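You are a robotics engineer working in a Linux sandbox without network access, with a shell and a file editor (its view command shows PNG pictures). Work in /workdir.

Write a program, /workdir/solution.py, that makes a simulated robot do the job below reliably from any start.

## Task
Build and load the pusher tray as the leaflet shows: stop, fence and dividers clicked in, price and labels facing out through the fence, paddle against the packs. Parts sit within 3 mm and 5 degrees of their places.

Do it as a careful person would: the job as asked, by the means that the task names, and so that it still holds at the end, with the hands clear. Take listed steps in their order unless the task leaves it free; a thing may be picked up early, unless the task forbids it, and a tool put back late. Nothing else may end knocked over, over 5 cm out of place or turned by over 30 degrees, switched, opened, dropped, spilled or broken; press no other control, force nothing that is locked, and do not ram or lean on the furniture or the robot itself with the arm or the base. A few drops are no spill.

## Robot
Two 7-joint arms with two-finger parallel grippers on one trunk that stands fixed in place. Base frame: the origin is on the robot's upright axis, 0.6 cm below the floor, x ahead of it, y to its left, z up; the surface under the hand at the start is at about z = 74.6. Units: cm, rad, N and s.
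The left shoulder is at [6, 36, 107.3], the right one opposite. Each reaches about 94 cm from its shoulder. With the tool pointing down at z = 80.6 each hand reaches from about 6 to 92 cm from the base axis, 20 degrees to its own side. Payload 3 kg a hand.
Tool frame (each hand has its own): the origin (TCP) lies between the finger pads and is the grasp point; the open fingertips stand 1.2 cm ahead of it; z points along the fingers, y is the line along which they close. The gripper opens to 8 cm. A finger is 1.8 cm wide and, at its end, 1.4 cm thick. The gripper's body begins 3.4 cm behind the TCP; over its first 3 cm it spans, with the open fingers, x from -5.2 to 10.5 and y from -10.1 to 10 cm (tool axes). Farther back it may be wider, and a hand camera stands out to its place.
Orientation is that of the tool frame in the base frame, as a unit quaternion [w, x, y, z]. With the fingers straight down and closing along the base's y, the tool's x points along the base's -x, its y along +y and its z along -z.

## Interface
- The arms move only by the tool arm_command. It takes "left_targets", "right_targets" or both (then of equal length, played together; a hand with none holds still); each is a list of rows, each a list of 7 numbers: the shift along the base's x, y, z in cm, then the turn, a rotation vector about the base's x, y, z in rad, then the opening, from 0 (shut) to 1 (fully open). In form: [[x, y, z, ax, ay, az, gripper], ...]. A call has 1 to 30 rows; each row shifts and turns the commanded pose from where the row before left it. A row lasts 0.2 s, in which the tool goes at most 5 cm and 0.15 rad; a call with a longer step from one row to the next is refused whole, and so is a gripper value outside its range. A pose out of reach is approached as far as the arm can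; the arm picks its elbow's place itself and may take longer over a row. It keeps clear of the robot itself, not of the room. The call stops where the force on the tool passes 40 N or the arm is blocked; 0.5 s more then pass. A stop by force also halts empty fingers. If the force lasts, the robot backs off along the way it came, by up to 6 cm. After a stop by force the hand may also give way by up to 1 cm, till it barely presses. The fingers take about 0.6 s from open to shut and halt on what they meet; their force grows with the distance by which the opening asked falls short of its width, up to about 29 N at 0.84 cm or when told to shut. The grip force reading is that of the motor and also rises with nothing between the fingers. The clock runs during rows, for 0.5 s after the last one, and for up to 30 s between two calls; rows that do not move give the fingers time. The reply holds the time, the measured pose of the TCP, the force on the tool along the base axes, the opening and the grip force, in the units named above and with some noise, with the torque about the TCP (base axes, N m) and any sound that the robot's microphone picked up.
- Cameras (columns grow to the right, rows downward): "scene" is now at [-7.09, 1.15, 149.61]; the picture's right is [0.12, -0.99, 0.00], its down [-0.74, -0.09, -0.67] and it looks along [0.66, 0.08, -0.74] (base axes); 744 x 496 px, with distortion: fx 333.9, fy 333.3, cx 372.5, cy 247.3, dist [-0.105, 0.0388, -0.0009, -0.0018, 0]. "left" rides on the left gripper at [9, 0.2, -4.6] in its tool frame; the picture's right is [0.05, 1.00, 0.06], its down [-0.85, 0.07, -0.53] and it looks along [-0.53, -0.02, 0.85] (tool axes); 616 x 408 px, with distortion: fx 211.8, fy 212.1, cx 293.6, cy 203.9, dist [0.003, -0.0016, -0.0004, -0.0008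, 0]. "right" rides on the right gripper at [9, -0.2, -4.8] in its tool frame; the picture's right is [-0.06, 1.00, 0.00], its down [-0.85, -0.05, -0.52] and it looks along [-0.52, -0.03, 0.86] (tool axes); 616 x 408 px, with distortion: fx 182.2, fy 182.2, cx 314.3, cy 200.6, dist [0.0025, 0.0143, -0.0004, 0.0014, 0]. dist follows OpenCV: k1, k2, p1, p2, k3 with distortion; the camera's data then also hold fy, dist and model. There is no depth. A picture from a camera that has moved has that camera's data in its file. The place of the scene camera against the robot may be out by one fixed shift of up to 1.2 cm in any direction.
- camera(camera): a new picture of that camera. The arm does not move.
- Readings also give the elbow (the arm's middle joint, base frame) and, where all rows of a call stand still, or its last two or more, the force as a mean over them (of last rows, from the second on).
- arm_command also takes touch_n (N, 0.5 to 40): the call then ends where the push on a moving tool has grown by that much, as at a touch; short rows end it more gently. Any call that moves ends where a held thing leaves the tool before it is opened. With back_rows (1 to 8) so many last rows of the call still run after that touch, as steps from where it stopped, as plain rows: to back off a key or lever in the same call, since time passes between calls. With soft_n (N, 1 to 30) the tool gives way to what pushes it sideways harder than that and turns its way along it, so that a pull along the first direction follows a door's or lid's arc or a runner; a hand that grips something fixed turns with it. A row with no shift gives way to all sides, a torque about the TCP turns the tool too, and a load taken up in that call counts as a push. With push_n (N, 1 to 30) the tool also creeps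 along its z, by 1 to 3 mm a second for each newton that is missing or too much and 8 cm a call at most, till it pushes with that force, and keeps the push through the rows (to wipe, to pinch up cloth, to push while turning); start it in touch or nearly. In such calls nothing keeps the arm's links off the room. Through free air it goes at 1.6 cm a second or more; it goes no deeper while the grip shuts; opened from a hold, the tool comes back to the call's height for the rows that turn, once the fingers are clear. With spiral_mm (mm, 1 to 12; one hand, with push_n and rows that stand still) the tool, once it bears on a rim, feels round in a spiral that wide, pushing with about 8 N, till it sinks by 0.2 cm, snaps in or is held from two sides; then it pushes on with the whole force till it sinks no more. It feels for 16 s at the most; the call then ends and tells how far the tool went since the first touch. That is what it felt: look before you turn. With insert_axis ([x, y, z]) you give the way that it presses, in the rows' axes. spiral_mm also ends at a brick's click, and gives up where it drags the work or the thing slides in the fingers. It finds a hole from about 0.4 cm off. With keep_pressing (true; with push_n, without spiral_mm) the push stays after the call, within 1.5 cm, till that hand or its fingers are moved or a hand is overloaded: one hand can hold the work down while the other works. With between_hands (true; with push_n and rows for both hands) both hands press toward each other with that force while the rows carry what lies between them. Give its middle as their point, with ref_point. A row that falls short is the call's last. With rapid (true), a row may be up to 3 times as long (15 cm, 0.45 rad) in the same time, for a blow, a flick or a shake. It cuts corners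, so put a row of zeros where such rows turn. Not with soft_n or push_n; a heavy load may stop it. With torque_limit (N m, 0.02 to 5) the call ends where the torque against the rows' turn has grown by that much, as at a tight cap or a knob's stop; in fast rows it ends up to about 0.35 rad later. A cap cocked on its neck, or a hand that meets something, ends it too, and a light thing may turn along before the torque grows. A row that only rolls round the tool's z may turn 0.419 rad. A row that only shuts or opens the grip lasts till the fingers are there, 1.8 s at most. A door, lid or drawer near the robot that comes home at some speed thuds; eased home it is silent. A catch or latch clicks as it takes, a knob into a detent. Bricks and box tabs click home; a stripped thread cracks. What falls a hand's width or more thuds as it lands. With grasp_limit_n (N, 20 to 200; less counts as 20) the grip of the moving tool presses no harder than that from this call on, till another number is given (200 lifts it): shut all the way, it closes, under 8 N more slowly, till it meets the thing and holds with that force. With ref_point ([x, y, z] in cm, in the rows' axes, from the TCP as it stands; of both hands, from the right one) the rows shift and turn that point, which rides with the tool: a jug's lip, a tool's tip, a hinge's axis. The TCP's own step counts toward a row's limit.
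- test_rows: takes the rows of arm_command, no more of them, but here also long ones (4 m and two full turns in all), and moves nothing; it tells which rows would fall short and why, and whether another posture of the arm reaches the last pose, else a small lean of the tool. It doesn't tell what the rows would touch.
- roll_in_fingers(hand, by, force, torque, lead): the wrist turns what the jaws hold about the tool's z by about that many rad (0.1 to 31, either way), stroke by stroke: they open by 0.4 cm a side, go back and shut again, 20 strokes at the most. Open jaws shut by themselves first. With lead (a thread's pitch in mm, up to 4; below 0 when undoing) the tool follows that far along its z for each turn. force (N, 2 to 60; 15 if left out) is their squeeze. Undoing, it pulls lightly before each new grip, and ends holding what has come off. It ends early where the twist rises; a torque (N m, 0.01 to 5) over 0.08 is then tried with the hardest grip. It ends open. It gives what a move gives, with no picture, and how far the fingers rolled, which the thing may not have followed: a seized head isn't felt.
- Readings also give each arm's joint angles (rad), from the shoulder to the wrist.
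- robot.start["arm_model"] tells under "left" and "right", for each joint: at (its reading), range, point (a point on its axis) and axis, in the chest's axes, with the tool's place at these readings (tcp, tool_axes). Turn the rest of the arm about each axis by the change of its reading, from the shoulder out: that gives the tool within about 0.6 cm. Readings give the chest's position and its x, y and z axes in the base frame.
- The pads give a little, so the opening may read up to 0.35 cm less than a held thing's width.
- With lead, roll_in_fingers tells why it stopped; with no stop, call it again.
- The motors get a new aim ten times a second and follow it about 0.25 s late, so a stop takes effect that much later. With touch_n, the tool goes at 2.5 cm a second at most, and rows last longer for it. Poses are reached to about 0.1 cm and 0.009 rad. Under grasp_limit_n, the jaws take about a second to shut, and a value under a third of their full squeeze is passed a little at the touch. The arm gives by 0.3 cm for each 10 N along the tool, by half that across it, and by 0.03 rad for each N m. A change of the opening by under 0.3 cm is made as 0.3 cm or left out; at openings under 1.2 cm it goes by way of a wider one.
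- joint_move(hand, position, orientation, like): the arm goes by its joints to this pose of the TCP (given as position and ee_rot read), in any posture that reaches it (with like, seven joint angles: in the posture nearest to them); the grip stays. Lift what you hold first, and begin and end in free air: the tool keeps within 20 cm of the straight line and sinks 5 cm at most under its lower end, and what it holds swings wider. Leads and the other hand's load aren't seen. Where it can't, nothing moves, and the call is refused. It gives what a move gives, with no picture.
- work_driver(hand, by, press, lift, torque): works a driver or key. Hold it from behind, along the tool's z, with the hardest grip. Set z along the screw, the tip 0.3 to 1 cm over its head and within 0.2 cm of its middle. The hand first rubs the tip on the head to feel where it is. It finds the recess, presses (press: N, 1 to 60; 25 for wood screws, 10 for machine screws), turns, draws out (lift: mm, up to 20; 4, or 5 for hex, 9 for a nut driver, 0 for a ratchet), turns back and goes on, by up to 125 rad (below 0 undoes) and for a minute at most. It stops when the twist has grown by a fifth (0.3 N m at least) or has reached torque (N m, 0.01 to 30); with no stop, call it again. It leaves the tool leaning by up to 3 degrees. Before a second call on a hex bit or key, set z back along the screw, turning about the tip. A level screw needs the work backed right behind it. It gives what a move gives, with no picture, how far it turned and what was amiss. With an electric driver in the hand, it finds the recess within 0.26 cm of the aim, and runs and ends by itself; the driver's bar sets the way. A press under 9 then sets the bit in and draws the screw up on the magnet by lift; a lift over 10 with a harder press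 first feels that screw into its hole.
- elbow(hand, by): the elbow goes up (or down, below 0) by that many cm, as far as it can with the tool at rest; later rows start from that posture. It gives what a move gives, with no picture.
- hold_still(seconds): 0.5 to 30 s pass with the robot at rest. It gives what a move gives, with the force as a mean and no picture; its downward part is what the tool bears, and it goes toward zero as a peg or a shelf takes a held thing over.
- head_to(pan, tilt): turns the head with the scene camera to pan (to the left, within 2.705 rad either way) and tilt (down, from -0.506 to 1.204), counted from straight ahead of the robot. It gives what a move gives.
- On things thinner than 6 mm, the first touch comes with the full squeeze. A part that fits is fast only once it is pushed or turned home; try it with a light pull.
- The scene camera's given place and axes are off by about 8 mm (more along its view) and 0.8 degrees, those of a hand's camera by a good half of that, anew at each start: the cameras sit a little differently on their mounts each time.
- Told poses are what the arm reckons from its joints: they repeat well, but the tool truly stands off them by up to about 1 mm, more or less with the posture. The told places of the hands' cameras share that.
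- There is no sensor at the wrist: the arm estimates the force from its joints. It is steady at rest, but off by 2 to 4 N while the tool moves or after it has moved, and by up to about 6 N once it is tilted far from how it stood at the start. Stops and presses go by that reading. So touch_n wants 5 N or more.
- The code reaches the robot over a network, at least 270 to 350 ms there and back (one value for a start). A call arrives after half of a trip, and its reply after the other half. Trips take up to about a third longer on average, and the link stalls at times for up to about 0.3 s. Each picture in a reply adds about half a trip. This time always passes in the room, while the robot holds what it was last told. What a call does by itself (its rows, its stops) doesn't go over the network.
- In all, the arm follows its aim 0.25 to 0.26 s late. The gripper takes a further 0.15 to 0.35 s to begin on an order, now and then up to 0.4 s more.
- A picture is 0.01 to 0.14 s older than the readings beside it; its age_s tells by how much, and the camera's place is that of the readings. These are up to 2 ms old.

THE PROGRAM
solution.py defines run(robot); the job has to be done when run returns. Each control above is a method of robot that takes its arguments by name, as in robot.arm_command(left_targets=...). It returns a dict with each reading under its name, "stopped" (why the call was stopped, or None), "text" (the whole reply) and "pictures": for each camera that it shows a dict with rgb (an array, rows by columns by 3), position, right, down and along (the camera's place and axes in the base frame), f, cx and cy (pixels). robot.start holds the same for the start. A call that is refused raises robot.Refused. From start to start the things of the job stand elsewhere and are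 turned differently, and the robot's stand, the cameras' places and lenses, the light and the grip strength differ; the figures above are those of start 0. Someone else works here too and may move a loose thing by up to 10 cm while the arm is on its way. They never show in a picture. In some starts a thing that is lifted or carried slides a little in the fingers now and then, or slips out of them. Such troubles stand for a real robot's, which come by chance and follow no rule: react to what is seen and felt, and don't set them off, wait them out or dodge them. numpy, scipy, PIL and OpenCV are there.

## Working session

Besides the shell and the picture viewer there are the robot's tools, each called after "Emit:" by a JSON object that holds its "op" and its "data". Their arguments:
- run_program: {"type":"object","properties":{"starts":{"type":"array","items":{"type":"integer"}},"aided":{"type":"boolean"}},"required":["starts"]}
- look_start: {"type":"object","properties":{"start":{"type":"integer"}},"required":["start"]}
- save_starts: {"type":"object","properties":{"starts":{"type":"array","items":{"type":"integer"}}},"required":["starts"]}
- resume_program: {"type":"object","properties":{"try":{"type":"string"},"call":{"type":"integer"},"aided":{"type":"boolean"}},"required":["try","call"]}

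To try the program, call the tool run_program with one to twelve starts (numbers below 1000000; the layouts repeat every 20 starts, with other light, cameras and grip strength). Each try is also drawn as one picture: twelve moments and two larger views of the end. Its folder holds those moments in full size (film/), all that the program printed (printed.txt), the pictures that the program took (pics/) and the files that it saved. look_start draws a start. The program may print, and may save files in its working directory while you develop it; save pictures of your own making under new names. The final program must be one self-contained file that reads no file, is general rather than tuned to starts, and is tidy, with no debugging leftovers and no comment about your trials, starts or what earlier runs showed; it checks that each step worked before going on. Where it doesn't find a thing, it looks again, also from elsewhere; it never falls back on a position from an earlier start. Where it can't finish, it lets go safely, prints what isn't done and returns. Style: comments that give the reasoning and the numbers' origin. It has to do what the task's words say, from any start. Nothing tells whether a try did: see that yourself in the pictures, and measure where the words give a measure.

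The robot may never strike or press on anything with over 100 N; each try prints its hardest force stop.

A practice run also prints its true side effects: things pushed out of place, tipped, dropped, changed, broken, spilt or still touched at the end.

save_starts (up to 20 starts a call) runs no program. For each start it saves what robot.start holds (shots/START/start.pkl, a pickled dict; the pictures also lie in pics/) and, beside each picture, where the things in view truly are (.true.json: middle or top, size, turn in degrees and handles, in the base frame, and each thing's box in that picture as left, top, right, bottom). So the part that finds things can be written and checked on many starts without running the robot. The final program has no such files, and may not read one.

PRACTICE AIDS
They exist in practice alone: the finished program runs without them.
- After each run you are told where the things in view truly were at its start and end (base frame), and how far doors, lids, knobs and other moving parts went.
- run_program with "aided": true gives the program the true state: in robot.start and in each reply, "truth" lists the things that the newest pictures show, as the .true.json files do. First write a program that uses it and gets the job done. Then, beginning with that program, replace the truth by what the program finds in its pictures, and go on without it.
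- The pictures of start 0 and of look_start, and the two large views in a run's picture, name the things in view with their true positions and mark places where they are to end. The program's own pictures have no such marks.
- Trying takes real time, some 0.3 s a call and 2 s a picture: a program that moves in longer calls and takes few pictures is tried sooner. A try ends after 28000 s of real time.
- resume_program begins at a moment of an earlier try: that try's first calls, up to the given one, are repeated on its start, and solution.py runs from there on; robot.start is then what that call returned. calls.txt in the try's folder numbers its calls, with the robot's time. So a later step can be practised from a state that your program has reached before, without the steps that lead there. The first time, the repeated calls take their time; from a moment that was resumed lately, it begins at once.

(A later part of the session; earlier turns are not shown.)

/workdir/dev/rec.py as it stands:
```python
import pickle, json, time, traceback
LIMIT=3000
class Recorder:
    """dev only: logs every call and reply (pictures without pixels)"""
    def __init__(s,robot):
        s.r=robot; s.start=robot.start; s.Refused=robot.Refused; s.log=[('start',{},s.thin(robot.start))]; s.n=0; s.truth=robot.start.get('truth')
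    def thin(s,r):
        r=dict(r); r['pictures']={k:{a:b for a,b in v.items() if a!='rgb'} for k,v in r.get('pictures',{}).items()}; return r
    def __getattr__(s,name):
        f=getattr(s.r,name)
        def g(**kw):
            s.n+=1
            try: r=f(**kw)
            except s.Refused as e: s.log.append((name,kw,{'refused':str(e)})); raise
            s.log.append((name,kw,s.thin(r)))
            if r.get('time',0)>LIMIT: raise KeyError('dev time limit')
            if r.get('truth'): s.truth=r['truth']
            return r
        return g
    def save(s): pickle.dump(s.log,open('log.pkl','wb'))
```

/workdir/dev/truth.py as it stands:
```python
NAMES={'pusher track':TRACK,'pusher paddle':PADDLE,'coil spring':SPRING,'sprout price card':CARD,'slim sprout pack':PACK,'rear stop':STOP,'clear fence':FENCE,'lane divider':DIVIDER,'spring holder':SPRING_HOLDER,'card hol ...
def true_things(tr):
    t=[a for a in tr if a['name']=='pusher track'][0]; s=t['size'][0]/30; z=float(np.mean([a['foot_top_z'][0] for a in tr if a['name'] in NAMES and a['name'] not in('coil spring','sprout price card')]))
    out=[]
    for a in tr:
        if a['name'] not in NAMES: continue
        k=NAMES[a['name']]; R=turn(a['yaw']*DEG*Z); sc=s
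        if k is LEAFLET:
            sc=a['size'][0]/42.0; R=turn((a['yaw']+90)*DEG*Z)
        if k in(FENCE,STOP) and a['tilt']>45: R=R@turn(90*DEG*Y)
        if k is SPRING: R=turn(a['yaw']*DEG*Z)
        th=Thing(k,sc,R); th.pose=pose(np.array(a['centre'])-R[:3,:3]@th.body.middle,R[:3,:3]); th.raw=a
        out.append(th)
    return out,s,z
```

```bash
cd /workdir && cat dev/judge.py && cat tmp/e064.txt && cat > tmp/e065.txt <<'E'
510 64.5 7.9 64.7 4.6 64.8 3.9 63.6 20.9 63.7 18.2 64.1 13.5 64.2 9.2 65.3 -3.4 63.6 21.0 59.3 8.6 69.5 9.4
511 64.2 -0.9 63.6 -4.4 63.5 -5.2 66.9 13.2 66.4 10.3 64.6 0.5 65.4 5.2 61.9 -13.0 66.9 13.2 59.0 1.4 70.0 -0.7
512 54.5 -18.3 54.5 -21.6 54.4 -22.3 54.8 -4.7 54.7 -7.5 54.4 -16.9 54.5 -12.4 54.3 -29.9 54.7 -4.7 49.2 -17.0 59.9 -17.2
513 51.8 -7.2 52.8 -10.2 53.0 -10.8 47.7 5.2 49.9 -1.8 51.4 -5.9 48.5 2.4 55.3 -17.7 47.7 5.2 46.6 -7.7 56.2 -4.5
514 60.6 3.9 60.4 0.5 60.4 -0.2 61.6 18.2 60.7 5.5 61.4 15.2 61.1 10.3 59.8 -8.3 61.7 18.2 55.1 5.6 66.3 4.8
515 52.3 8.8 52.8 5.2 52.8 4.5 50.2 23.3 50.6 20.2 52.1 10.3 51.5 15.1 54.1 -3.6 50.2 23.3 46.4 9.2 57.8 10.9
516 62.3 -0.5 63.9 -3.5 64.2 -4.1 56.1 11.7 57.3 9.1 61.6 0.7 59.5 4.7 67.6 -10.9 56.0 11.7 57.0 -1.9 66.5 3.0
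517 73.2 -13.3 74.0 -10.1 74.2 -9.4 70.0 -26.1 72.7 -14.6 70.7 -23.4 71.8 -18.9 75.9 -2.3 70.0 -26.1 77.9 -15.7 67.9 -13.1
518 76.5 -11.0 77.1 -7.7 77.3 -7.0 73.7 -24.6 74.4 -21.7 75.3 -16.9 76.2 -12.4 78.8 0.6 73.6 -24.6 70.9 -11.1 81.5 -13.3
519 62.2 -7.3 62.7 -10.8 62.8 -11.5 60.5 7.1 60.9 4.2 62.0 -5.8 61.5 -1.0 63.6 -19.6 60.6 7.2 56.4 -6.7 67.7 -5.4
E
python dev/judge.py tmp/e065.txt; echo; python dev/judge.py tmp/e064.txt
```

```text
# judge end positions: name: track, paddle, spring, card, pack x3, stop, fence, div x2 (x y)
import numpy as np,sys
for line in open(sys.argv[1]):
    w=line.replace(',',' ').split()
    if not w: continue
    P=np.array(w[1:],float).reshape(-1,2); tr,pad,sp,card=P[:4]; packs=P[4:7]; st,fe,d1,d2=P[7:]
    u=(st-fe)/np.linalg.norm(st-fe); v=np.array([-u[1],u[0]])
    if (d1-tr)@v<0: d1,d2=d2,d1
    A=np.array([0,11.8,-13.8,-1.2+5.4j,-1.2-5.4j]); B=np.array([p[0]+1j*p[1] for p in(tr,st,fe,d1,d2)])
    (k,o),res=np.linalg.lstsq(np.c_[A,np.ones(5)],B,rcond=None)[:2]; s=abs(k)
    f=lambda p:(p[0]+1j*p[1]-o)/k*s
    ps=sorted((f(p) for p in packs),key=lambda c:c.real)
    e=[f(pad)-3.35*s,f(sp)-f(pad)-0.75*s,f(card)+13.8*s]+[p-x*s for p,x in zip(ps,(-10.8,-6.07,-1.33))]
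    print(w[0],'s%.3f fixed %.2f'%(s,abs(A*k+o-B).max()),' | '.join('%5.2f %5.2f'%(c.real,c.imag) for c in e),' worst %.2f'%max(map(abs,e)),' pad vs 3.55: %.2f'%abs(f(pad)-3.55*s))
500 60.5,-0.1 60.9,-3.4 61.0,-4.1 58.7,13.4 60.4,1.3 59.1,10.5 59.6,5.7 62.0,-11.6 58.7,13.3 55.1,0.4 65.6,1.8
501 44.3,-5.3 44.8,-8.6 44.9,-9.3 42.1,8.0 42.6,5.1 44.1,-4.0 43.3,0.5 46.1,-16.7 42.2,8.0 38.9,-5.0 49.3,-3.3
502 56.0,-15.5 55.0,-18.7 54.8,-19.4 60.3,-2.7 56.5,-14.2 59.4,-5.4 57.9,-9.9 52.4,-26.5 60.2,-2.7 51.4,-12.8 61.4,-16.1
503 73.0,-3.7 72.3,-0.2 72.2,0.6 75.9,-18.2 75.1,-15.1 73.3,-5.2 74.2,-10.0 70.5,8.6 75.9,-18.2 78.9,-3.9 67.6,-6.1
504 57.1,-1.3 55.7,-4.7 55.4,-5.3 63.0,12.3 57.6,0.1 61.6,9.5 59.6,4.6 52.1,-13.0 63.0,12.3 52.3,2.2 62.9,-2.5
505 66.4,-9.5 67.4,-12.8 67.5,-13.6 62.7,4.0 66.0,-8.2 63.4,1.1 64.8,-3.6 69.6,-21.1 62.7,4.0 60.8,-9.8 71.4,-6.9
506 56.0,1.4 56.6,-2.1 56.7,-2.8 53.5,16.0 54.1,12.8 55.7,2.9 55.0,7.8 58.0,-11.0 53.6,16.0 50.1,1.8 61.5,3.6
507 48.0,-9.1 47.8,-12.6 47.8,-13.3 48.7,5.0 48.7,2.1 47.8,-7.6 48.2,-2.9 47.3,-21.3 48.8,5.1 42.5,-7.6 53.6,-8.2
508 51.5,3.7 51.3,0.6 51.3,-0.1 52.1,16.6 51.6,5.2 51.8,13.9 51.8,9.5 51.1,-7.3 52.0,16.6 46.5,5.0 56.6,4.6
509 55.8,5.3 56.4,8.9 56.6,9.7 53.2,-9.1 55.5,3.9 54.5,-0.9 53.7,-6.0 58.0,17.6 53.1,-9.0 61.2,3.1 49.9,5.1
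510 s0.954 fixed 0.07  0.07 -0.03 | -0.01  0.05 |  0.10  0.03 | -0.06 -0.07 |  0.14  0.00 | -0.09 -0.20  worst 0.22  pad vs 3.55: 0.12
511 s1.041 fixed 0.06  0.07  0.04 |  0.02  0.05 |  0.02 -0.02 | -0.16  0.03 |  0.11  0.01 | -0.06  0.10  worst 0.17  pad vs 3.55: 0.15
512 s0.986 fixed 0.05  0.01  0.05 | -0.04 -0.09 |  0.01  0.07 | -0.15  0.02 |  0.10 -0.10 | -0.07 -0.13  worst 0.15  pad vs 3.55: 0.19
513 s0.942 fixed 0.05  0.05  0.01 | -0.07  0.00 | -0.03  0.02 |  0.06 -0.10 |  0.03 -0.09 | -0.07  0.04  worst 0.11  pad vs 3.55: 0.14
514 s1.038 fixed 0.05 -0.04  0.01 | -0.08  0.05 |  0.02 -0.06 | -0.08 -0.04 | -0.09  0.01 | -0.19 -0.05  worst 0.20  pad vs 3.55: 0.25
515 s1.063 fixed 0.04  0.07 -0.02 | -0.10 -0.10 |  0.01  0.02 | -0.05 -0.03 |  0.10  0.12 | -0.10  0.02  worst 0.16  pad vs 3.55: 0.14
516 s0.992 fixed 0.03  0.09  0.07 | -0.07 -0.01 |  0.02  0.08 | -0.10 -0.04 |  0.13 -0.10 | -0.06 -0.06  worst 0.16  pad vs 3.55: 0.13
517 s0.958 fixed 0.05  0.08 -0.02 |  0.01 -0.02 |  0.01 -0.02 | -0.08 -0.04 |  0.03 -0.02 | -0.12  0.15  worst 0.19  pad vs 3.55: 0.12
518 s1.005 fixed 0.06  0.01  0.02 | -0.03 -0.05 |  0.01 -0.07 | -0.03 -0.17 |  0.10 -0.08 | -0.07 -0.05  worst 0.17  pad vs 3.55: 0.19
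519 s1.053 fixed 0.04  0.02  0.10 | -0.08  0.02 |  0.06 -0.09 | -0.18 -0.01 |  0.07  0.00 | -0.09 -0.04  worst 0.18  pad vs 3.55: 0.21

500 s0.981 fixed 0.03  0.04 -0.03 | -0.03  0.01 | -0.07 -0.00 | -0.09  0.01 |  0.09 -0.12 | -0.09  0.09  worst 0.15  pad vs 3.55: 0.16
501 s0.977 fixed 0.03  0.06 -0.02 | -0.03 -0.01 | -0.01 -0.08 |  0.00 -0.04 |  0.04 -0.07 | -0.02  0.01  worst 0.08  pad vs 3.55: 0.14
502 s0.978 fixed 0.05  0.04  0.02 | -0.01  0.03 | -0.04  0.07 | -0.13  0.06 | -0.01  0.04 | -0.12  0.05  worst 0.14  pad vs 3.55: 0.15
503 s1.068 fixed 0.04  0.03 -0.01 |  0.00 -0.06 | -0.02 -0.01 | -0.02  0.17 |  0.11  0.05 | -0.07 -0.01  worst 0.17  pad vs 3.55: 0.18
504 s1.076 fixed 0.07  0.05  0.05 | -0.14 -0.04 | -0.01 -0.00 | -0.11 -0.17 |  0.10 -0.06 | -0.08 -0.11  worst 0.20  pad vs 3.55: 0.17
505 s1.017 fixed 0.03  0.01  0.08 |  0.04 -0.12 |  0.01 -0.00 | -0.06 -0.10 |  0.03  0.01 | -0.03 -0.05  worst 0.12  pad vs 3.55: 0.21
506 s1.069 fixed 0.03  0.00  0.04 | -0.09 -0.01 | -0.03 -0.13 |  0.02 -0.05 |  0.04  0.04 | -0.07 -0.05  worst 0.13  pad vs 3.55: 0.21
507 s1.032 fixed 0.03  0.02  0.01 | -0.08  0.04 |  0.10 -0.09 | -0.10  0.08 |  0.04 -0.14 | -0.14 -0.27  worst 0.31  pad vs 3.55: 0.19
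508 s0.934 fixed 0.03 -0.03 -0.09 | -0.00  0.03 | -0.02  0.10 | -0.11 -0.10 | -0.14  0.07 | -0.26  0.03  worst 0.26  pad vs 3.55: 0.23
509 s1.057 fixed 0.06  0.08  0.02 |  0.03 -0.05 | -0.07 -0.08 | -0.10 -0.01 |  0.06  0.12 | -0.05  0.00  worst 0.14  pad vs 3.55: 0.13
```

```bash
cd /workdir && ls runs/065_start518 && grep -n -i -E "force|stop" runs/065_start518/calls.txt | cut -c1-260 | head -40; cat dev/seq.py
```

```text
calls.txt
film
film.png
pics
printed.txt
solution.py
import json,glob,os,sys
d='/workdir/runs/'+sys.argv[1].replace(':','_start')
calls=[l.split() for l in open(d+'/calls.txt')]
fs=[f for f in sorted(glob.glob(d+'/pics/*.json'),key=lambda f:int(os.path.basename(f).split('_')[0])) if not os.path.basename(f).startswith('000') and 'true' not in f]
t=0;o=''
for c in calls:
    dt=float(c[1])-t; t=float(c[1])
    if c[3]=='camera':
        f=fs.pop(0); p=json.load(open(f))['position']
        if int(sys.argv[2])<=int(c[0])<=int(sys.argv[3]): print(o,'#%s %s(%.0f,%.0f,%.0f)'%(c[0],os.path.basename(f)[:5],*p))
        o=''
    else: o+='%s%.1f '%(c[3][0],dt) if c[3][0]=='a' else c[3][0]+' '
```

View /workdir/runs/065_start518/film.png

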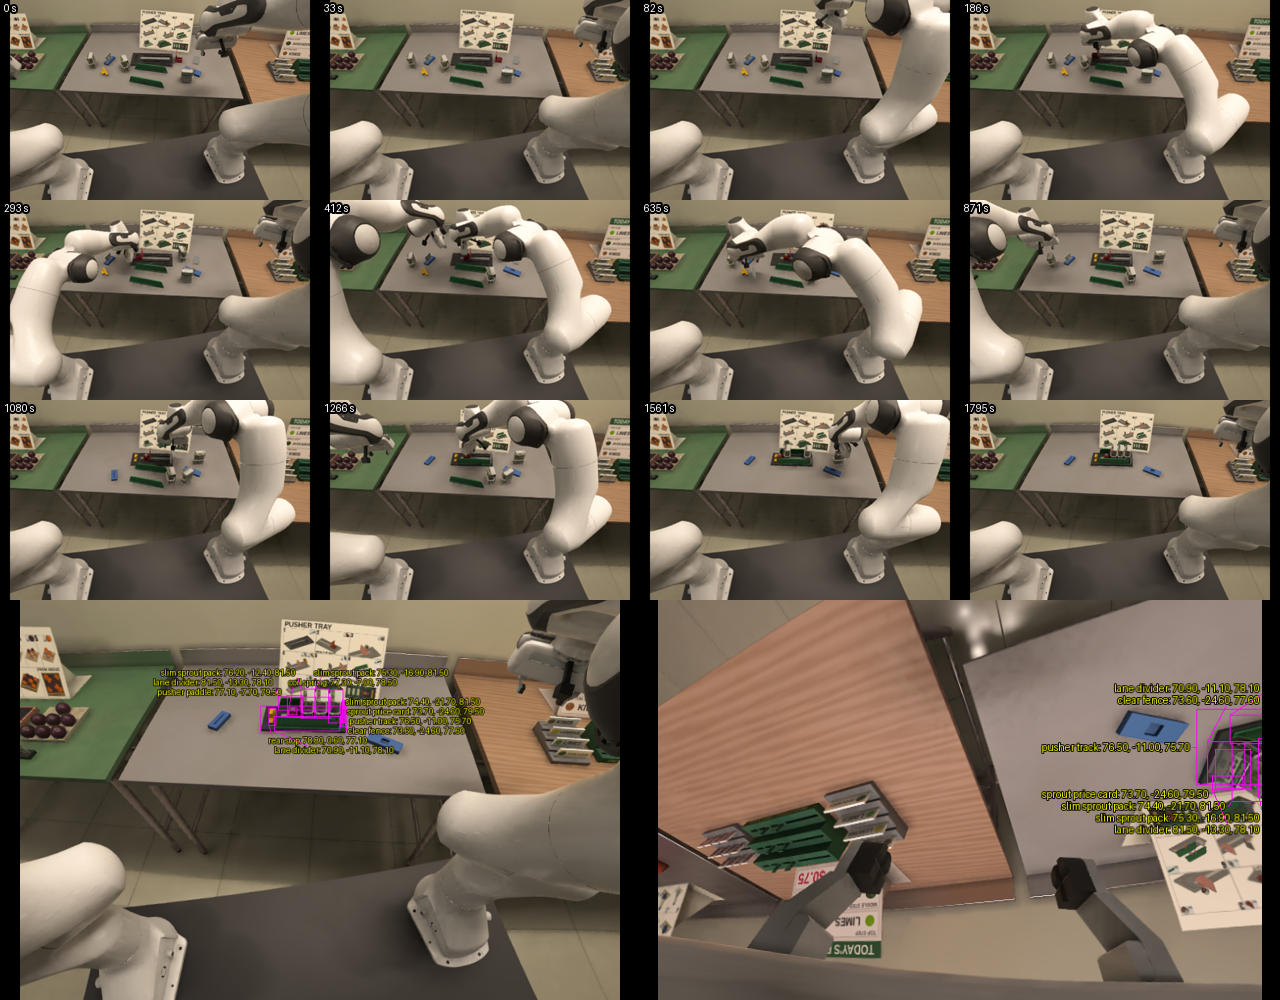

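```bash
cd /workdir && cat dev/build.sh dev/final.sh && ls dev && cat runs/065_start518/printed.txt && grep -n "stopped" solution.py
```

```text
#!/bin/sh
cd /workdir; for f in src/*.py dev/truth.py dev/rec.py dev/wrap.py $@; do cat $f; echo; echo; done > solution.py; python -m py_compile solution.py
#!/bin/sh
cd /workdir; python - <<'P'
import glob
parts=[''.join(l for l in open(f) if not l.rstrip().endswith('# DEV')).strip('\n') for f in sorted(glob.glob('src/*.py'))]
s=open('dev/head.txt').read()+'\n\n\n'.join(parts)+'\n'
assert 'DEV' not in s and 'note(' not in s and 'TEST' not in s
open('solution.py','w').write(s)
P
python -m py_compile solution.py; wc solution.py
bare.py
base.py
block.py
build.sh
c.py
drop.py
dry.py
dry2.py
e1.py
e2.py
e3.py
e4.py
e5.py
e6.py
ed.py
end.py
exp1.py
final.sh
head.txt
judge.py
lib.py
m1.py
m2.py
m3.py
m4.py
mkres.py
mont.py
n.sh
near.py
packs.py
packs2.py
rec.py
seq.py
show.py
tip.py
tr.sh
truth.py
vis0.py
wrap.py
Trouble: the price card is not in its seat
Trouble: the paddle does not slide along the rail
The tray is built and loaded.
963:        """Note the reply to a move. Tells why the move stopped early, if it did."""
966:        stopped = reply["stopped"] or (FELL_SHORT if "out of reach" in reply["text"] else None)
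967:        if stopped:
969:            if "left the tool" in stopped:      # the fingers are still closing on nothing
971:        return stopped
974:        """Move through the poses at that share of full speed. Tells why it stopped early, if it did."""
978:            stopped = self.take_in(self.robot.arm_command(**targets, **options))
979:            if stopped:
980:                return stopped
985:        """Move by the joints through the postures, the last being the goal's. Tells why it stopped early, if it did.
992:                stopped = self.take_in(self.robot.joint_move(hand=self.name, position=tool[:3, 3].tolist(),
995:                stopped = self.go(*self.forward(np.linspace(self.joints, posture, 9))[0][1:-1], tool, pace=0.6)
996:            if stopped:
997:                return stopped
1210:        pace, stopped = 0.5 if arm.load else 0.8, None
1212:            stopped = arm.go(lifted, pace=pace)
1213:        if stopped is FELL_SHORT:       # held down by the other arm, it may still have a clear way from where it is
1216:            stopped = None if gaps.min() > min(gaps[0] - 0.3, PASSING) else stopped
1217:        stopped = stopped or arm.swing(postures, over)
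1218:        if not stopped and over[2, 3] > goal[2, 3]:
1219:            stopped = arm.go(goal, pace=pace)
1221:        if stopped and stopped is not FELL_SHORT:
1222:            raise Trouble(stopped)
2488:        """The paddle can't be pulled back from the packs; so it is stopped short, and measured with the hands away."""
```

```bash
cd /workdir && cat src/i_job.py
```

```text
# ---------------------------------------------------------------------------------------------
# The job, in the leaflet's order
# ---------------------------------------------------------------------------------------------

TRIES = 16
# What the arithmetic raises on pictures that show nothing of a thing.
UNREADABLE = ValueError, IndexError, cv2.error
# How far the task lets a part be off its seat: along the track, across it and in height; and by what angle.
NEAR_ENOUGH = (0.3, 0.3, 0.3), 5 * DEG


class Job:
    def __init__(self, robot):
        self.robot = robot
        self.room = Room([Arm(robot, name, self.listen) for name in ("left", "right")], 74.2)
        self.eyes = Eyes(robot, self.room)
        self.hands = Hands(self.room, self.eyes)
        self.clicked = False    # whether the part last put in has been heard to click
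        self.seats = {}         # each part in the tray, with its seat in its base
        self.homes = {}         # each holder that was moved, with where it stood
        self.surveys = 0

    def listen(self, reply):
        self.clicked |= any(sound in str(reply.get("heard")) for sound in ("snap", "click"))
        for arm in self.room.arms:
            arm.read(reply)
            if arm.holding():
                self.room.move(arm.load, arm.pose @ arm.hold)

    def steps(self):
        return [("find the parts", self.survey),
                ("slide the paddle on", self.fit_paddle),
                ("put the spring in", self.fit_spring),
                ("click the fence in", self.click_in, FENCE, FENCE_SEAT),
                ("click the stop in", self.click_in, STOP, STOP_SEAT),
                ("put the price card in", self.fit_card),
                ("leave the card's holder where it was", self.put_holder_back),
                ("click the first divider in", self.click_in, DIVIDER, DIVIDER_SEATS[0]),
                ("click the second divider in", self.click_in, DIVIDER, DIVIDER_SEATS[1]),
                ("push the paddle back", self.move_paddle, PADDLE_BACK),
                ("load the front pack", self.load_front_pack),
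                ("load the rear pack", self.load_rear_pack),
                ("load the middle pack", self.load_middle_pack),
                ("push the paddle against the packs", self.close_up),
                ("find every part in its place", self.inspect)]

    def attempt(self, step, *arguments):
        """Do a step, starting over from what is then seen whenever it goes wrong. Tells whether it is done."""
        self.room.kept_free = []
        for _ in range(TRIES):
            try:
                self.hands.start_over()
                step(*arguments)
                return True
            except (Trouble, self.robot.Refused, *UNREADABLE) as trouble:
                print(f"Trouble: {trouble}")
                self.hands.back_off()
        return False

    def finish(self):
        """Leave whatever is still held on the table, and take the hands away."""
        for arm in self.room.arms:
            if arm.load:
                self.hands.get_rid_of_load(arm)
        for arm in self.room.arms:
            self.room.park(arm)

    def survey(self):
        room, eyes = self.room, self.eyes
        for arm in room.arms:       # first above the leaflet's height, wherever it may stand
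            arm.go(pose((min(arm.aim[0, 3], 52), arm.aim[1, 3], 112), arm.aim[:3, :3]))
            room.park(arm)
        eyes.find_track_and_leaflet()
        self.surveys += 1
        views = eyes.calibrate(self.surveys - 1)
        page = carry(room.things[1].pose, room.things[1].look.points)
        eyes.find_leaflet([room.things[1].middle], sorted(views, key=lambda view: -view.sees(page).mean())[:7])
        eyes.find_parts(views)
        note("survey", None, None)  # DEV

    def next_part(self, kind):
        """The part of that kind to go on with: one in hand, else the nearest; one that is stuck waits for room."""
        room = self.room
        parts = [part for part in room.of_kind(kind) if part not in self.seats]
        return min(parts, key=lambda part: (not room.holder(part), len(room.stuck[part]) > 2,
                                            room.track.gap(part.middle)))

    def lies_in(self, part, base, seat, within=NEAR_ENOUGH):
        off = carry(inverse(base.pose), part.middle) - carry(seat, part.body.middle)
        angle = part.off(base.pose @ seat)[1]
        return not self.room.holder(part) and np.linalg.norm(off / within[0]) < 1 and angle < within[1]

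    def bring_over(self, part, base, seat, depth):
        """Hold the part above its seat. Gives the arm, and the place, as the part is turned to go there."""
        move = self.hands.fetch(part, lambda: ([base.pose @ seat @ way for way in part.kind.ways], 0))
        seat = min((seat @ way for way in part.kind.ways), key=lambda T: apart(base.pose @ T, move.place)[1])
        self.hands.hold_over(move.arm, base, seat, depth)
        return move.arm, base.pose @ seat

    def put_in(self, part, base, seat, depth, across):
        """Set the part into a seat of that depth, unless it is there already."""
        if not self.lies_in(part, base, seat):
            arm, place = self.bring_over(part, base, seat, depth)
            self.clicked = False
            self.hands.lower_into(arm, place, depth, across)
            self.hands.release(arm, place, base)
        part.base = base

    def check(self, part, base, seat, within=NEAR_ENOUGH):
        """Make sure that the part is in its seat; before it counts as amiss, it is looked at from more sides."""
        room, eyes = self.room, self.eyes
        part.base = base
        views = [eyes.picture(arm) for arm in room.arms if not arm.parked()]
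        for in_doubt in (False, True):
            views += eyes.views_round(part) if in_doubt else []
            seen = eyes.confirm(part, views)
            note("check", part, None, seen, *part.off(base.pose @ seat))  # DEV
            if seen and self.lies_in(part, base, seat, within):
                self.seats[part] = seat
                return
        if not seen:
            room.lost.append(part)
        raise Trouble(f"the {part.kind.name} is not in its seat")

    def fit_paddle(self):
        """Set the paddle down behind the rail, and push it on."""
        room, paddle = self.room, self.room.of_kind(PADDLE)[0]
        entry = paddle.sized(PADDLE_ENTRY)
        in_line = shift(min(room.along(paddle), entry[0, 3]), 0, entry[2, 3])
        self.put_in(paddle, room.track, in_line if self.lies_in(paddle, room.track, in_line) else entry, 0, X)
        self.move_paddle(PADDLE_SEAT)

    def move_paddle(self, seat):
        room, paddle = self.room, self.room.of_kind(PADDLE)[0]
        seat = paddle.sized(seat)
        if abs(room.along(paddle) - seat[0, 3]) > 0.15:
            self.hands.push_paddle(paddle, seat[0, 3])
        self.check(paddle, room.track, seat)

    def fit_spring(self):
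        spring, paddle = self.next_part(SPRING), self.room.of_kind(PADDLE)[0]
        seat = spring.sized(SPRING_IN_PADDLE)
        self.put_in(spring, paddle, seat, CUP_DEPTH, Y)
        self.check(spring, paddle, seat)

    def click_in(self, kind, seat):
        """Set a part into its socket, let go and press it home: in the middle, and if need be toward the ends."""
        part = self.next_part(kind)
        along, across = (X, Y) if kind is DIVIDER else (Y, X)
        self.put_in(part, self.room.track, part.sized(seat), SLAB_TOP - SOCKET_FLOOR, across)
        top = part.body.corners[part.body.corners[:, 2] > part.body.high[2] - 0.01]
        for share in (0, 0.6, -0.6):
            if not self.clicked:
                self.hands.press(part, top.mean(axis=0) + share * (top @ along).max() * along, lambda: self.clicked)
        if not self.clicked:
            part.base = None
            self.room.lost.append(part)
            self.eyes.find_lost()
            # The fence also goes into its socket upside down, and over the dark track its slot doesn't show.
            if kind is FENCE and self.lies_in(part, self.room.track, part.sized(seat), (1.5, 30 * DEG)):
                part.pose = part.pose @ part.sized(FENCE.mark.flip)
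            raise Trouble(f"the {kind.name} did not click")
        self.seats[part] = self.room.track.fixtures[part] = part.sized(seat)
        self.clicked = False

    def fit_card(self):
        room, hands, card = self.room, self.hands, self.next_part(CARD)
        seat = card.sized(CARD_SEAT)
        if card.base and card.base.kind is CARD_HOLDER:
            under_way = room.holder(card.base)
            if not under_way and not self.eyes.read_mark(card):
                room.lost.append(card)
                raise Trouble("the price card is not to be read")
            # A card can't be laid down for the other hand, but it can be taken there in its holder.
            if under_way or not within_one_reach(room, card, room.track.pose @ seat):
                self.homes.setdefault(card.base, card.base.pose)
                hands.set_down(hands.fetch(card.base, lambda: handing_places(room, card, room.track.pose @ seat)))
        self.put_in(card, room.track, seat, SLOT_DEPTH * card.scale, Y)
        self.check(card, room.track, seat)

    def put_holder_back(self):
        for holder, home in self.homes.items():
            self.hands.set_down(self.hands.fetch(holder, lambda: ([home], 0)))

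    def load_pack(self, x, leeway, clear=0.0, beyond=0.0):
        """Stand a pack in the lane within the leeway of x.

        It is lowered at x + clear, off the fence or paddle, and moved to x + beyond.
        """
        pack, track = self.next_part(PACK), self.room.track
        seat, depth = pack.sized(PACK_SEATS[0]), LANE_DEPTH * pack.scale
        seat[0, 3] = x
        within = (leeway, 0.22, 0.3), 4 * DEG       # stricter than the task, while the pack can still be taken out
        if not self.lies_in(pack, track, seat, within):
            arm, place = self.bring_over(pack, track, shift(clear) @ seat, depth)
            self.hands.lower_into(arm, place, depth, Y)
            tool = track.pose @ shift(beyond) @ seat @ inverse(arm.hold)
            tool[2, 3] = arm.pose[2, 3] + 0.08
            arm.go(up(0.15, arm.aim), tool, pace=0.04)
            arm.settle(tool)
            self.hands.release(arm, track.pose @ seat, track)
        self.check(pack, track, seat, within)

    def packs_in_lane(self):
        return sorted((part for part in self.seats if part.kind is PACK), key=self.room.along)

    def load_front_pack(self):
        # The light track yields, so 2 mm too far bring the pack up to the fence whatever the cameras' error.
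        self.load_pack(PACK_SEATS[0][0, 3] * self.room.track.scale, 0.22, clear=0.5, beyond=-0.2)

    def load_rear_pack(self):
        paddle = self.room.of_kind(PADDLE)[0]
        self.load_pack(self.room.along(paddle) - PACK_TO_PADDLE * paddle.scale - 0.05, 0.5, clear=-0.5)

    def load_middle_pack(self):
        """It goes in midway, where the fingers have room; the paddle will bring it to its place."""
        self.load_pack(np.mean([self.room.along(pack) for pack in self.packs_in_lane()]), 3)

    def close_up(self):
        """The paddle can't be pulled back from the packs; so it is stopped short, and measured with the hands away."""
        room, hands, paddle = self.room, self.hands, self.room.of_kind(PADDLE)[0]
        seat = paddle.sized(PADDLE_SEAT)
        arm, tool = hands.push_paddle(paddle, min(seat[0, 3] + 0.45, room.along(paddle) - 0.01))
        stood = room.track.pose
        for _ in range(3):
            if not self.eyes.confirm(paddle, self.eyes.views_round(paddle)) or room.track.off(stood)[0] > 0.4:
                room.lost.append(paddle)
                raise Trouble("the paddle is not where it was")
            left = room.along(paddle) - seat[0, 3]
            if left < 0.12:
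                break
            tool = hands.push_on(arm, tool, -room.track.pose[:3, 0], left)
            room.slide(paddle, seat[0, 3])
        self.check(paddle, room.track, seat)

    def inspect(self):
        """Look over the parts that are not clicked fast."""
        self.seats.update((pack, pack.sized(seat)) for pack, seat in zip(self.packs_in_lane(), PACK_SEATS))
        for part, seat in self.seats.items():
            if part.kind in (SPRING, PACK):
                self.check(part, part.base, seat)


def run(robot):
    job = Job(robot)
    steps = job.steps()
    while steps and job.attempt(*steps[0][1:]):
        steps.pop(0)
    job.room.lost, job.hands.in_the_way = [], None
    job.attempt(job.finish)
    print("Not done: " + "; ".join(name for name, *_ in steps) if steps else "The tray is built and loaded.")
```

```bash
cd /workdir && cat dev/wrap.py dev/rec.py dev/truth.py; python dev/seq.py 065:518 0 1000 | cut -c1-170 | tail -150
```

```text
# ---- dev wrapper: log, compare with the truth where given (never used for control)
import sys
_run=run; _J={}
_init=Job.__init__
def _i(self,robot): _J['job']=self; _init(self,robot)
Job.__init__=_i
_print=print
def print(*a):
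    t=' '.join(map(str,a))
    if isinstance(sys.exc_info()[1],UNREADABLE): t='CRASHLET '+traceback.format_exc()[-900:].replace('\n','|')
    _J['f'].write('%4d !!! %s\n'%(_calls(),t)); _J['f'].flush(); _J['last']=t[:90]
def _calls(): return sum(1 for l in _J['r'].log if l[0] not in('test_rows','start'))
def _true():
    tr=_J['r'].truth
    if not tr: return []
    for a in tr:
        if a['name']=='pusher track': _J['tr']=a
    return true_things([a for a in tr if a['name']!='pusher track']+[_J['tr']])[0] if 'tr' in _J else []
def _err(th):
    c=[t for t in _true() if t.kind is th.kind]
    if not c: return ''
    t=min(c,key=lambda t:np.linalg.norm(t.middle-th.middle))
    return ' err(%.2f %.2f %.2f|%.0f t%d)'%(*(th.middle-t.middle),th.off(t.pose)[1]/DEG,t.raw['tilt'])
def note(what,thing,seen,*v):
    t=[l[2]['time'] for l in _J['r'].log[-6:] if 'time' in l[2]]
    s='%4d %5.0f %-8s %-13s'%(_calls(),t[-1] if t else 0,what,thing.kind.name if thing else '')
    if seen: s+=' sup %.2f'%seen.support+(' mer %.2f'%seen.merit if what=='search' else ' moved %.2f %.1f'%(seen.off(thing.pose)[0],seen.off(thing.pose)[1]/DEG))+_err(seen)
    _J['f'].write(s+' '+' '.join('%.2f'%x for x in v)+'\n'); _J['f'].flush()
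    job=_J['job']; _J['states'].append((len(_J['r'].log),_calls(),what,job.room.things.index(thing) if thing in job.room.things else None,_state(job),seen.pose if seen else None))
def _state(job):
    R=job.room; ix=lambda t:R.things.index(t) if t in R.things else None
    return dict(things=[(t.kind.name,t.scale,t.pose,ix(t.base)) for t in R.things],table=R.table,footing=R.footing,unseen=R.unseen,cams={n:c.error for n,c in job.eyes.cameras.items()},
        arms=[(ix(a.load),a.hold,a.gripped,a.aim,a.opening) for a in R.arms],seats={ix(t):s for t,s in job.seats.items()})
_att=Job.attempt
def _a(self,step,*a): note('STEP '+step.__name__,None,None,time.process_time()); _save(); return _att(self,step,*a)
Job.attempt=_a
def _save(): _J['r'].save(); pickle.dump(_J['states'],open('states.pkl','wb'))
def run(robot):
    _J.update(r=Recorder(robot),f=open('notes.txt','w'),states=[])
    try: _run(_J['r'])
    except Exception: print('CRASH',traceback.format_exc()[-900:].replace('\n','|'))
    _print(_J.get('last'))
    note('END',None,None,time.process_time()); _save()
import pickle, json, time, traceback
LIMIT=3000
class Recorder:
    """dev only: logs every call and reply (pictures without pixels)"""
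    def __init__(s,robot):
        s.r=robot; s.start=robot.start; s.Refused=robot.Refused; s.log=[('start',{},s.thin(robot.start))]; s.n=0; s.truth=robot.start.get('truth')
    def thin(s,r):
        r=dict(r); r['pictures']={k:{a:b for a,b in v.items() if a!='rgb'} for k,v in r.get('pictures',{}).items()}; return r
    def __getattr__(s,name):
        f=getattr(s.r,name)
        def g(**kw):
            s.n+=1
            try: r=f(**kw)
            except s.Refused as e: s.log.append((name,kw,{'refused':str(e)})); raise
            s.log.append((name,kw,s.thin(r)))
            if r.get('time',0)>LIMIT: raise KeyError('dev time limit')
            if r.get('truth'): s.truth=r['truth']
            return r
        return g
    def save(s): pickle.dump(s.log,open('log.pkl','wb'))
NAMES={'pusher track':TRACK,'pusher paddle':PADDLE,'coil spring':SPRING,'sprout price card':CARD,'slim sprout pack':PACK,'rear stop':STOP,'clear fence':FENCE,'lane divider':DIVIDER,'spring holder':SPRING_HOLDER,'card holder':CARD_HOLDER,'leaflet':LEAFLET}
def true_things(tr):
    t=[a for a in tr if a['name']=='pusher track'][0]; s=t['size'][0]/30; z=float(np.mean([a['foot_top_z'][0] for a in tr if a['name'] in NAMES and a['name'] not in('coil spring','sprout price card')]))
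    out=[]
    for a in tr:
        if a['name'] not in NAMES: continue
        k=NAMES[a['name']]; R=turn(a['yaw']*DEG*Z); sc=s
        if k is LEAFLET:
            sc=a['size'][0]/42.0; R=turn((a['yaw']+90)*DEG*Z)
        if k in(FENCE,STOP) and a['tilt']>45: R=R@turn(90*DEG*Y)
        if k is SPRING: R=turn(a['yaw']*DEG*Z)
        th=Thing(k,sc,R); th.pose=pose(np.array(a['centre'])-R[:3,:3]@th.body.middle,R[:3,:3]); th.raw=a
        out.append(th)
    return out,s,z
a2.6  #51 065_r(82,-31,88)
a1.7 j  #54 069_r(66,-44,100)
j  #56 071_r(67,-31,104)
j j  #59 075_r(54,-32,98)
j  #61 077_r(64,-17,100)
j t  #64 081_r(65,-32,93)
a2.5  #66 083_r(65,-32,90)
a2.0 a3.0 a1.4 a1.3 a1.7 a1.3 j a1.2 t j  #77 096_l(72,27,97)
 #78 097_r(87,-3,91)
a6.9 a1.6 a1.1 a1.0 a1.1 a1.0 a1.1 a2.6 a1.9 a1.8 a1.5 a1.5 a1.2 j a2.1 j t  #96 118_r(62,6,92)
a1.7 a3.0 a2.5 a1.6 a1.7 j a1.7 t j j  #107 131_l(63,-7,98)
 #108 132_r(84,-33,90)
a6.3 a1.8 a2.5 a1.7 a1.5 a1.4 a1.3 a1.8 j t a1.7 j  #121 147_r(60,-11,91)
 #122 148_l(81,15,90)
j j a5.9 a3.0 j j  #129 156_r(71,-18,89)
 #130 157_l(81,12,81)
a4.6  #132 159_l(80,8,81)
 #133 160_r(71,-18,89)
a3.0  #135 162_l(80,6,81)
 #136 163_r(71,-18,89)
a2.2  #138 166_l(80,6,81)
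 #139 167_r(71,-18,89)
a1.6 a1.6 j j a1.6  #145 173_l(80,6,90)
j j j t  #150 179_r(51,-39,93)
a3.0 a2.9 a2.4 a1.7 j t a3.3 j j  #160 190_l(75,-1,98)
 #161 191_r(64,-19,91)
a6.2 a1.9 a2.3 a1.6 a1.5 a1.5 a1.2 j j a1.4 j t  #174 205_r(54,-44,92)
a4.1  #176 207_r(54,-44,85)
a1.8 a2.7 a1.9 a1.7 a1.7 j j a1.6 t j j  #188 221_l(72,17,96)
 #189 222_r(75,-16,88)
j  #191 224_l(53,14,100)
a3.9 a1.6 a4.4 a1.8 a1.5 a1.5 a1.7  #199 233_l(53,14,100)
 #200 234_r(75,-16,92)
j j a1.6 j a1.1 t  #207 242_r(82,-49,88)
a4.9  #209 244_r(82,-49,79)
a1.8 a2.5 a1.9 a1.7 a2.9 a7.9 a4.3 a1.6 t j  #220 257_l(77,27,97)
 #221 258_r(67,11,95)
a2.6 a1.9 a2.5 a1.7 a1.6 a1.4 j a1.5 j j j j t  #235 273_l(65,12,98)
a2.3  #237 275_l(65,11,95)
a1.9 a5.9 a1.5 a1.6 a1.3 j a1.5 t a2.2 j j  #249 288_r(53,-5,93)
 #250 289_l(75,16,78)
a3.6 a1.8 a2.3 a1.6 a1.3 a1.5 a1.6 j j j t  #262 302_r(65,-33,93)
a1.7 a3.0 a2.6 a1.7 j t a2.0 j j  #272 313_l(55,-15,101)
 #273 314_r(68,-34,91)
a6.3 a1.8 a2.5 a1.7 a1.5 a1.4 a1.3 j j a1.5 j t  #286 328_r(55,16,91)
a3.7  #288 330_r(55,16,85)
a3.7 a3.7 a1.5 a1.9 a1.7 j a2.4 t j j  #299 341_l(67,3,96)
 #300 342_r(64,-23,86)
a3.9 a1.6 a1.1 a1.0 a1.0 a1.1 a1.1 a3.3 a1.8 a1.4 a1.4 a1.5 a1.5 j t a2.1 a2.3 a1.7 a1.1 a1.1 a1.1 a1.0 a1.0 a1.1 a1.7 a1.4 j j j t  #331 375_l(65,32,95)
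a5.0  #333 377_l(65,32,86)
a1.8 a2.7 a2.1 a1.7 j t a3.3 j j  #343 387_r(67,-16,94)
 #344 388_l(74,16,86)
a2.6 a1.8 a2.6 a1.7 a1.4 a1.5 j j a1.6 a1.8 j j t  #358 403_l(65,11,98)
a4.9  #360 405_l(65,11,88)
a1.8 a2.7 a2.1 a1.6 a1.5 j a1.3 t j j  #371 417_r(60,-11,92)
 #372 418_l(81,11,79)
a2.9 a1.7 a1.0 a1.1 a1.0 a1.0 a3.6 a1.7 a1.4 a1.5 a1.6 j j a1.7 j t a1.9 a2.2 a1.9 a2.0 a1.0 a1.1 a1.0 a1.1 a1.0 a1.2 a1.0 a1.6 a1.6 j t a2.1 a1.9 a1.7 a1.1 a1.1 a1.0 a1.
a7.2 j a1.0 t  #423 471_l(69,33,91)
a1.7 a2.8 a2.5 a1.6 a2.0 j a2.8 t j  #433 481_r(67,-50,96)
 #434 482_l(48,-21,90)
a8.0 a1.8 a2.6 a2.0 a1.5 a1.4 a1.3 j a1.4 j t  #446 495_l(69,28,90)
a5.7  #448 497_l(69,28,81)
a1.8 a2.6 a2.0 a1.6 a1.3 j a1.3 t j j  #459 508_r(53,-5,92)
 #460 509_l(79,16,81)
j j a1.2 a1.9 a2.6 a1.6 a1.2 a1.5 a1.7 j j j j t  #475 525_r(56,15,93)
a4.1  #477 527_r(56,15,87)
a1.7 j j a1.6 j  #483 533_l(62,31,100)
j  #485 535_l(60,18,104)
j  #487 537_l(47,22,98)
j  #489 539_l(53,6,100)
j j j j t  #495 545_r(55,16,92)
a3.9  #497 548_r(55,17,87)
a1.8 a3.3 a1.2 a1.5 a1.7 a1.7 j a2.2 t j j  #509 560_l(67,3,100)
 #510 561_r(64,-23,91)
a3.8 a1.7 a1.0 a1.1 a1.1 a1.0 a1.1 a2.8 a2.0 a2.2 a1.7 a1.5 a1.4 a1.2  #525 576_l(67,3,100)
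 #526 577_r(64,-23,91)
j j a2.0 j  #531 583_r(66,-37,96)
j  #533 585_r(59,-24,96)
j  #535 587_r(67,-12,96)
j t  #538 590_r(65,-23,92)
a2.6  #540 592_r(65,-23,89)
a1.9 a3.2 a1.4 a1.3 a1.7 j t j j  #550 602_l(67,3,100)
 #551 603_r(83,-26,92)
a6.6 a1.8 a2.9 a2.0 a2.6 a1.8 a1.5 a1.5 a1.2  #561 614_l(67,3,100)
 #562 615_r(83,-26,92)
j j j t  #567 620_l(77,16,93)
a4.9  #569 622_l(77,16,84)
a1.7 a2.7 a1.9 a1.6 j t a2.1 j j  #579 632_r(76,-7,93)
 #580 633_l(71,27,85)
a2.7 a1.9 a2.1 a1.7 a1.3 a1.4 a1.6 j j j t  #592 646_r(62,-17,92)
a3.3  #594 648_r(62,-17,87)
a1.8 a3.0 a1.5 a1.4 a1.6 j t a2.9 j j  #605 659_l(46,10,99)
 #606 660_r(69,-20,88)
a7.3 a1.6 a1.1 a1.1 a1.1 a1.0 a1.1 a3.1 a1.7 a1.4 a1.5 a1.4 a1.6 j t a1.8 a2.0 a1.7 a1.0 a1.1 a1.0 a1.1 a1.4 a1.3 j j a1.8 j t  #636 691_r(50,-13,92)
a3.3  #638 693_r(50,-13,87)
a1.8 a2.8 a1.5 a1.4 a1.6 a1.7 j j a1.7 t j j  #651 706_l(76,10,94)
 #652 707_r(80,-22,88)
a8.6 j  #655 710_l(52,11,102)
j a1.2  #658 713_l(76,10,94)
a10.4 a1.8 a1.1 a2.6 a1.9 a1.9 a1.5 a1.5 a1.5 a1.5 j t a2.0 a2.6 a2.0 a1.1 a1.1 a1.1 a1.0 a1.1 a1.1 a1.6 a1.4 j j j t j j  #688 744_l(79,14,91)
 #689 745_r(74,-21,91)
a5.7 a3.0  #692 748_l(79,14,91)
 #693 749_r(75,-18,82)
a2.7  #695 751_l(79,14,91)
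 #696 752_r(75,-16,82)
a2.1  #698 754_l(79,14,91)
 #699 755_r(75,-16,82)
a1.9  #701 757_l(79,14,91)
 #702 758_r(75,-16,82)
a1.9 a1.5 j j a1.4  #708 765_r(75,-17,90)
a2.3 j j t  #713 770_r(45,-20,93)
a1.7 a3.1 a2.4 a1.7 a1.2 j t j j  #723 780_l(67,6,107)
 #724 781_r(65,-19,100)
a7.3 a1.6 a1.1 a1.0 a1.1 a2.8 a4.1 a2.6 a1.7 a1.8 a1.1 a1.0 a1.0 a1.0 a1.1 a1.3 a1.4 a1.2  #743 800_l(67,6,107)
 #744 801_r(65,-20,97)
j j a1.5 j t  #750 808_r(48,-22,93)
a2.2 a2.8 a2.6 a1.7 a1.7 j j a1.0 t j j  #762 820_l(62,15,107)
 #763 821_r(68,-6,100)
a7.5 a1.6 a1.1 a1.0 a1.0 a1.0 a1.1 a3.1 a4.0 a2.5 a2.3 a1.8 a1.1 a1.0 a1.0 a1.5 a1.4 a1.4  #782 840_l(62,15,107)
 #783 841_r(68,-6,97)
j j a1.5 j t  #789 847_r(68,-53,93)
a1.7 a3.0 a2.5 a1.7 a2.1 j a1.5 t j j  #800 859_l(60,8,107)
 #801 860_r(67,-13,100)
a7.3 a1.8 a1.0 a1.0 a1.1 a1.0 a1.0 a3.1 a4.0 a2.2 a2.0 a1.7 a1.4 a1.2 a1.0 a1.2 a1.1 a1.0 a1.8 a1.5 a1.3  #823 882_l(60,8,107)
 #824 883_r(67,-13,97)
j j a2.6 j t a2.3 j j  #833 892_r(82,-25,97)
 #834 893_l(80,9,93)
j j a4.8 a3.0 j j  #841 901_r(83,-27,100)
 #842 902_l(79,6,85)
a1.9 a1.4 a1.5 a1.4 j j j  #850 910_r(76,-21,100)
j  #852 912_r(63,-12,100)
j  #854 914_r(61,-13,98)
j  #856 916_r(65,4,100)
j j a2.3 j j t j  #864 924_r(57,-19,99)
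 #865 925_l(81,8,89)
a5.5 a2.2  #868 928_l(80,6,80)
 #869 929_r(57,-19,99)
a2.2  #871 931_l(80,6,80)
 #872 932_r(57,-19,99)
a2.0 a1.4 a1.5 j j j  #879 939_r(64,-12,96)
j  #881 941_r(63,-10,96)
j  #883 944_r(68,3,96)
j j j j t a6.0 a1.1 a1.0 a1.1 a1.1 a1.1 a2.0 a1.2 a1.1 a1.1 a1.0 a1.5 a1.4 a1.5 j j j j  #907 968_r(63,-12,96)
j  #909 970_r(63,-11,96)
j  #911 972_r(68,3,96)
 #912 973_r(68,3,96)
 #913 974_r(68,3,96)
 #914 975_r(68,3,96)
 #915 976_r(68,3,96)
 #916 977_r(68,3,96)
```

```bash
cd /workdir && ls src && sed -n 925,1085p solution.py
```

```text
a_geom.py
b_parts.py
c_vision.py
d_arm.py
e_room.py
f_plan.py
g_eyes.py
h_hands.py
i_job.py
        """Tool poses and joint angles from that pose straight up to the height, or as far as the arm reaches."""
        lift = max(height - tool[2, 3], 0)
        tools = [up(z, tool) for z in np.linspace(0, lift, 1 + int(np.ceil(lift / 2)))]
        joints, strain = self.postures(tools, None if joints is None else np.tile(joints, (len(tools), 1)))
        count = 1 + np.isfinite(strain[1:]).cumprod().sum()
        return tools[:count], joints[:count]

    def balls(self, tools, joints, width):
        """Centres (pose by ball) and radii of balls that fill the hand and the arm."""
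        tools = np.reshape(tools, (-1, 4, 4))
        points = self.forward(np.reshape(joints, (-1, 7)))[1]
        behind_wrist = tools[:, :3, 3] - 20.7 * tools[:, :3, 2]
        centres, radii = [[part] for part in hand_balls(tools, width)]
        for a, b, count, radius in ((behind_wrist, points[:, 5], 3, 5.5), (points[:, 5], points[:, 3], 8, 8.0),
                                    (points[:, 3], points[:, 1], 5, 9.0)):
            centres.append(np.linspace(a, b, count, axis=1))
            radii.append(np.full(count, radius))
        return np.concatenate(centres, axis=1), np.concatenate(radii)

    def rows(self, poses, pace):
        rows, last = [], self.aim
        for goal in poses:
            step = step_between(last, goal)
            length = max(np.linalg.norm(step[:3]) / ROW_CM, np.linalg.norm(step[3:]) / ROW_RAD)
            count = max(1, int(np.ceil(length / pace)))
            rows += [[*map(float, step / count), float(np.clip(self.opening / OPEN, 0, 1))]] * count
            last = goal
        return rows

    def can_follow(self, poses):
        """Ask the robot whether it reaches all along these poses."""
        try:
            reply = self.robot.test_rows(**{self.name + "_targets": self.rows(poses, np.inf)})
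        except self.robot.Refused:
            return False
        return "every row is in reach" in reply["text"]

    def take_in(self, reply):
        """Note the reply to a move. Tells why the move stopped early, if it did."""
        self.listen(reply)
        # After a row that falls short the robot leaves out the rest, without counting that as a stop.
        stopped = reply["stopped"] or (FELL_SHORT if "out of reach" in reply["text"] else None)
        if stopped:
            self.aim = self.pose
            if "left the tool" in stopped:      # the fingers are still closing on nothing
                self.listen(self.robot.hold_still(seconds=1.5))
        return stopped

    def go(self, *poses, pace=1.0, **options):
        """Move through the poses at that share of full speed. Tells why it stopped early, if it did."""
        rows = self.rows(poses, pace)
        for first in range(0, len(rows), ROWS):
            targets = {self.name + "_targets": rows[first:first + ROWS]}
            stopped = self.take_in(self.robot.arm_command(**targets, **options))
            if stopped:
                return stopped
        self.aim = poses[-1]
        return None

    def swing(self, postures, goal):
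        """Move by the joints through the postures, the last being the goal's. Tells why it stopped early, if it did.

        Rows would leave the posture to the arm, whose shoulder then drifts till it turns over.
        """
        for posture, tool in zip(postures, [*self.forward(postures)[0][:-1], goal]):
            orientation = np.roll(Rotation.from_matrix(tool[:3, :3]).as_quat(), 1)
            try:
                stopped = self.take_in(self.robot.joint_move(hand=self.name, position=tool[:3, 3].tolist(),
                                                             orientation=orientation.tolist(), like=posture.tolist()))
            except self.robot.Refused:
                stopped = self.go(*self.forward(np.linspace(self.joints, posture, 9))[0][1:-1], tool, pace=0.6)
            if stopped:
                return stopped
            self.aim = tool
        return None

    def set_opening(self, opening, **options):
        self.opening = opening
        return self.go(self.aim, **options)

    def aim_for(self, goal):
        """What to command for that goal, given how far the tool now stands off its aim."""
        return stepped(self.aim, step_between(self.pose, goal))

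    def settle(self, goal, within=0.03):
        """Take out the millimetre by which friction in the joints leaves the tool short of its aim."""
        for _ in range(5):
            distance, angle = apart(self.pose, goal)
            if max(distance, 8 * angle) < within or distance > 0.6:
                break
            self.go(stepped(self.aim, 0.8 * step_between(self.pose, goal)))

    def feel(self, goal, step=0.12, force=6):
        """Go toward the goal by that step a row, till something is touched. Tells whether it was."""
        for _ in range(4):
            before = self.pose
            if not self.go(goal, pace=step / ROW_CM, touch_n=force):
                return False
            # The force is only estimated, so a touch counts once the tool can't get on.
            if apart(before, self.pose)[0] < 0.1 or self.load and not self.holding():
                break
        return True


# ---------------------------------------------------------------------------------------------
# Keeping clear
# ---------------------------------------------------------------------------------------------

FAR = 4.0           # gaps wider than this are all alike
PASSING = 2.2       # gap kept at speed: the arm lags behind its aim and rounds corners
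BRUSHING = 0.6      # a hand that comes nearer than this to a pack might knock it over
TALLEST = 11.0      # no part of the kit stands higher
LOW = 1.6           # about the height of the track and the holders, on which a falling part may stay


class Room:
    """What is known to be in the way: the table, the things on it and the two arms."""

    def __init__(self, arms, table):
        self.arms, self.table = arms, table
        self.things = []
        self.lost = []          # those of them that have to be sought anew
        self.stuck = collections.defaultdict(list)      # where each has lain and could not be picked up
        self.kept_free = []     # places for a hand, as balls, that were cleared for the present step
        self.footing = box((20, 110), 50, (table,))     # the part of the table on which the kit lies
        self.unseen = TALLEST   # until the table is surveyed, a pack may be anywhere

    def other(self, arm):
        return self.arms[self.arms[0] is arm]

    def of_kind(self, kind):
        return [thing for thing in self.things if thing.kind is kind]

    @property
    def track(self):
        return self.things[0]

    def holder(self, thing):
        return next((arm for arm in self.arms if arm.load is thing), None)

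    def move(self, thing, to):
        """Note that a thing, with all that sits in it, is now at that pose."""
        for rider in self.things:
            if rider.base is thing:
                self.move(rider, to @ inverse(thing.pose) @ rider.pose)
        thing.pose = to

    def along(self, thing):
        """How far behind the track's middle the thing is."""
        return (inverse(self.track.pose) @ thing.pose)[0, 3]

    def slide(self, paddle, to):
        """Note that the paddle has slid along the rail to that x, and the packs before it as far as they had to."""
        packs = sorted((pack for pack in self.of_kind(PACK) if pack.base), key=self.along, reverse=True)
        for number, thing in enumerate([paddle, *packs]):
            ahead = (PACK_TO_PADDLE + (number - 1) * PACK_PITCH) * thing.scale
            far = min(to - ahead - self.along(thing), 0) if number else to - self.along(thing)
            self.move(thing, pose(far * self.track.pose[:3, 0]) @ thing.pose)

    def besides(self, thing):
        """All things but this one and what sits in it."""
```

```bash
cd /workdir && cp solution.py tmp/final_065.py && sh dev/build.sh && wc -l solution.py
```

```text
2619 solution.py
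```

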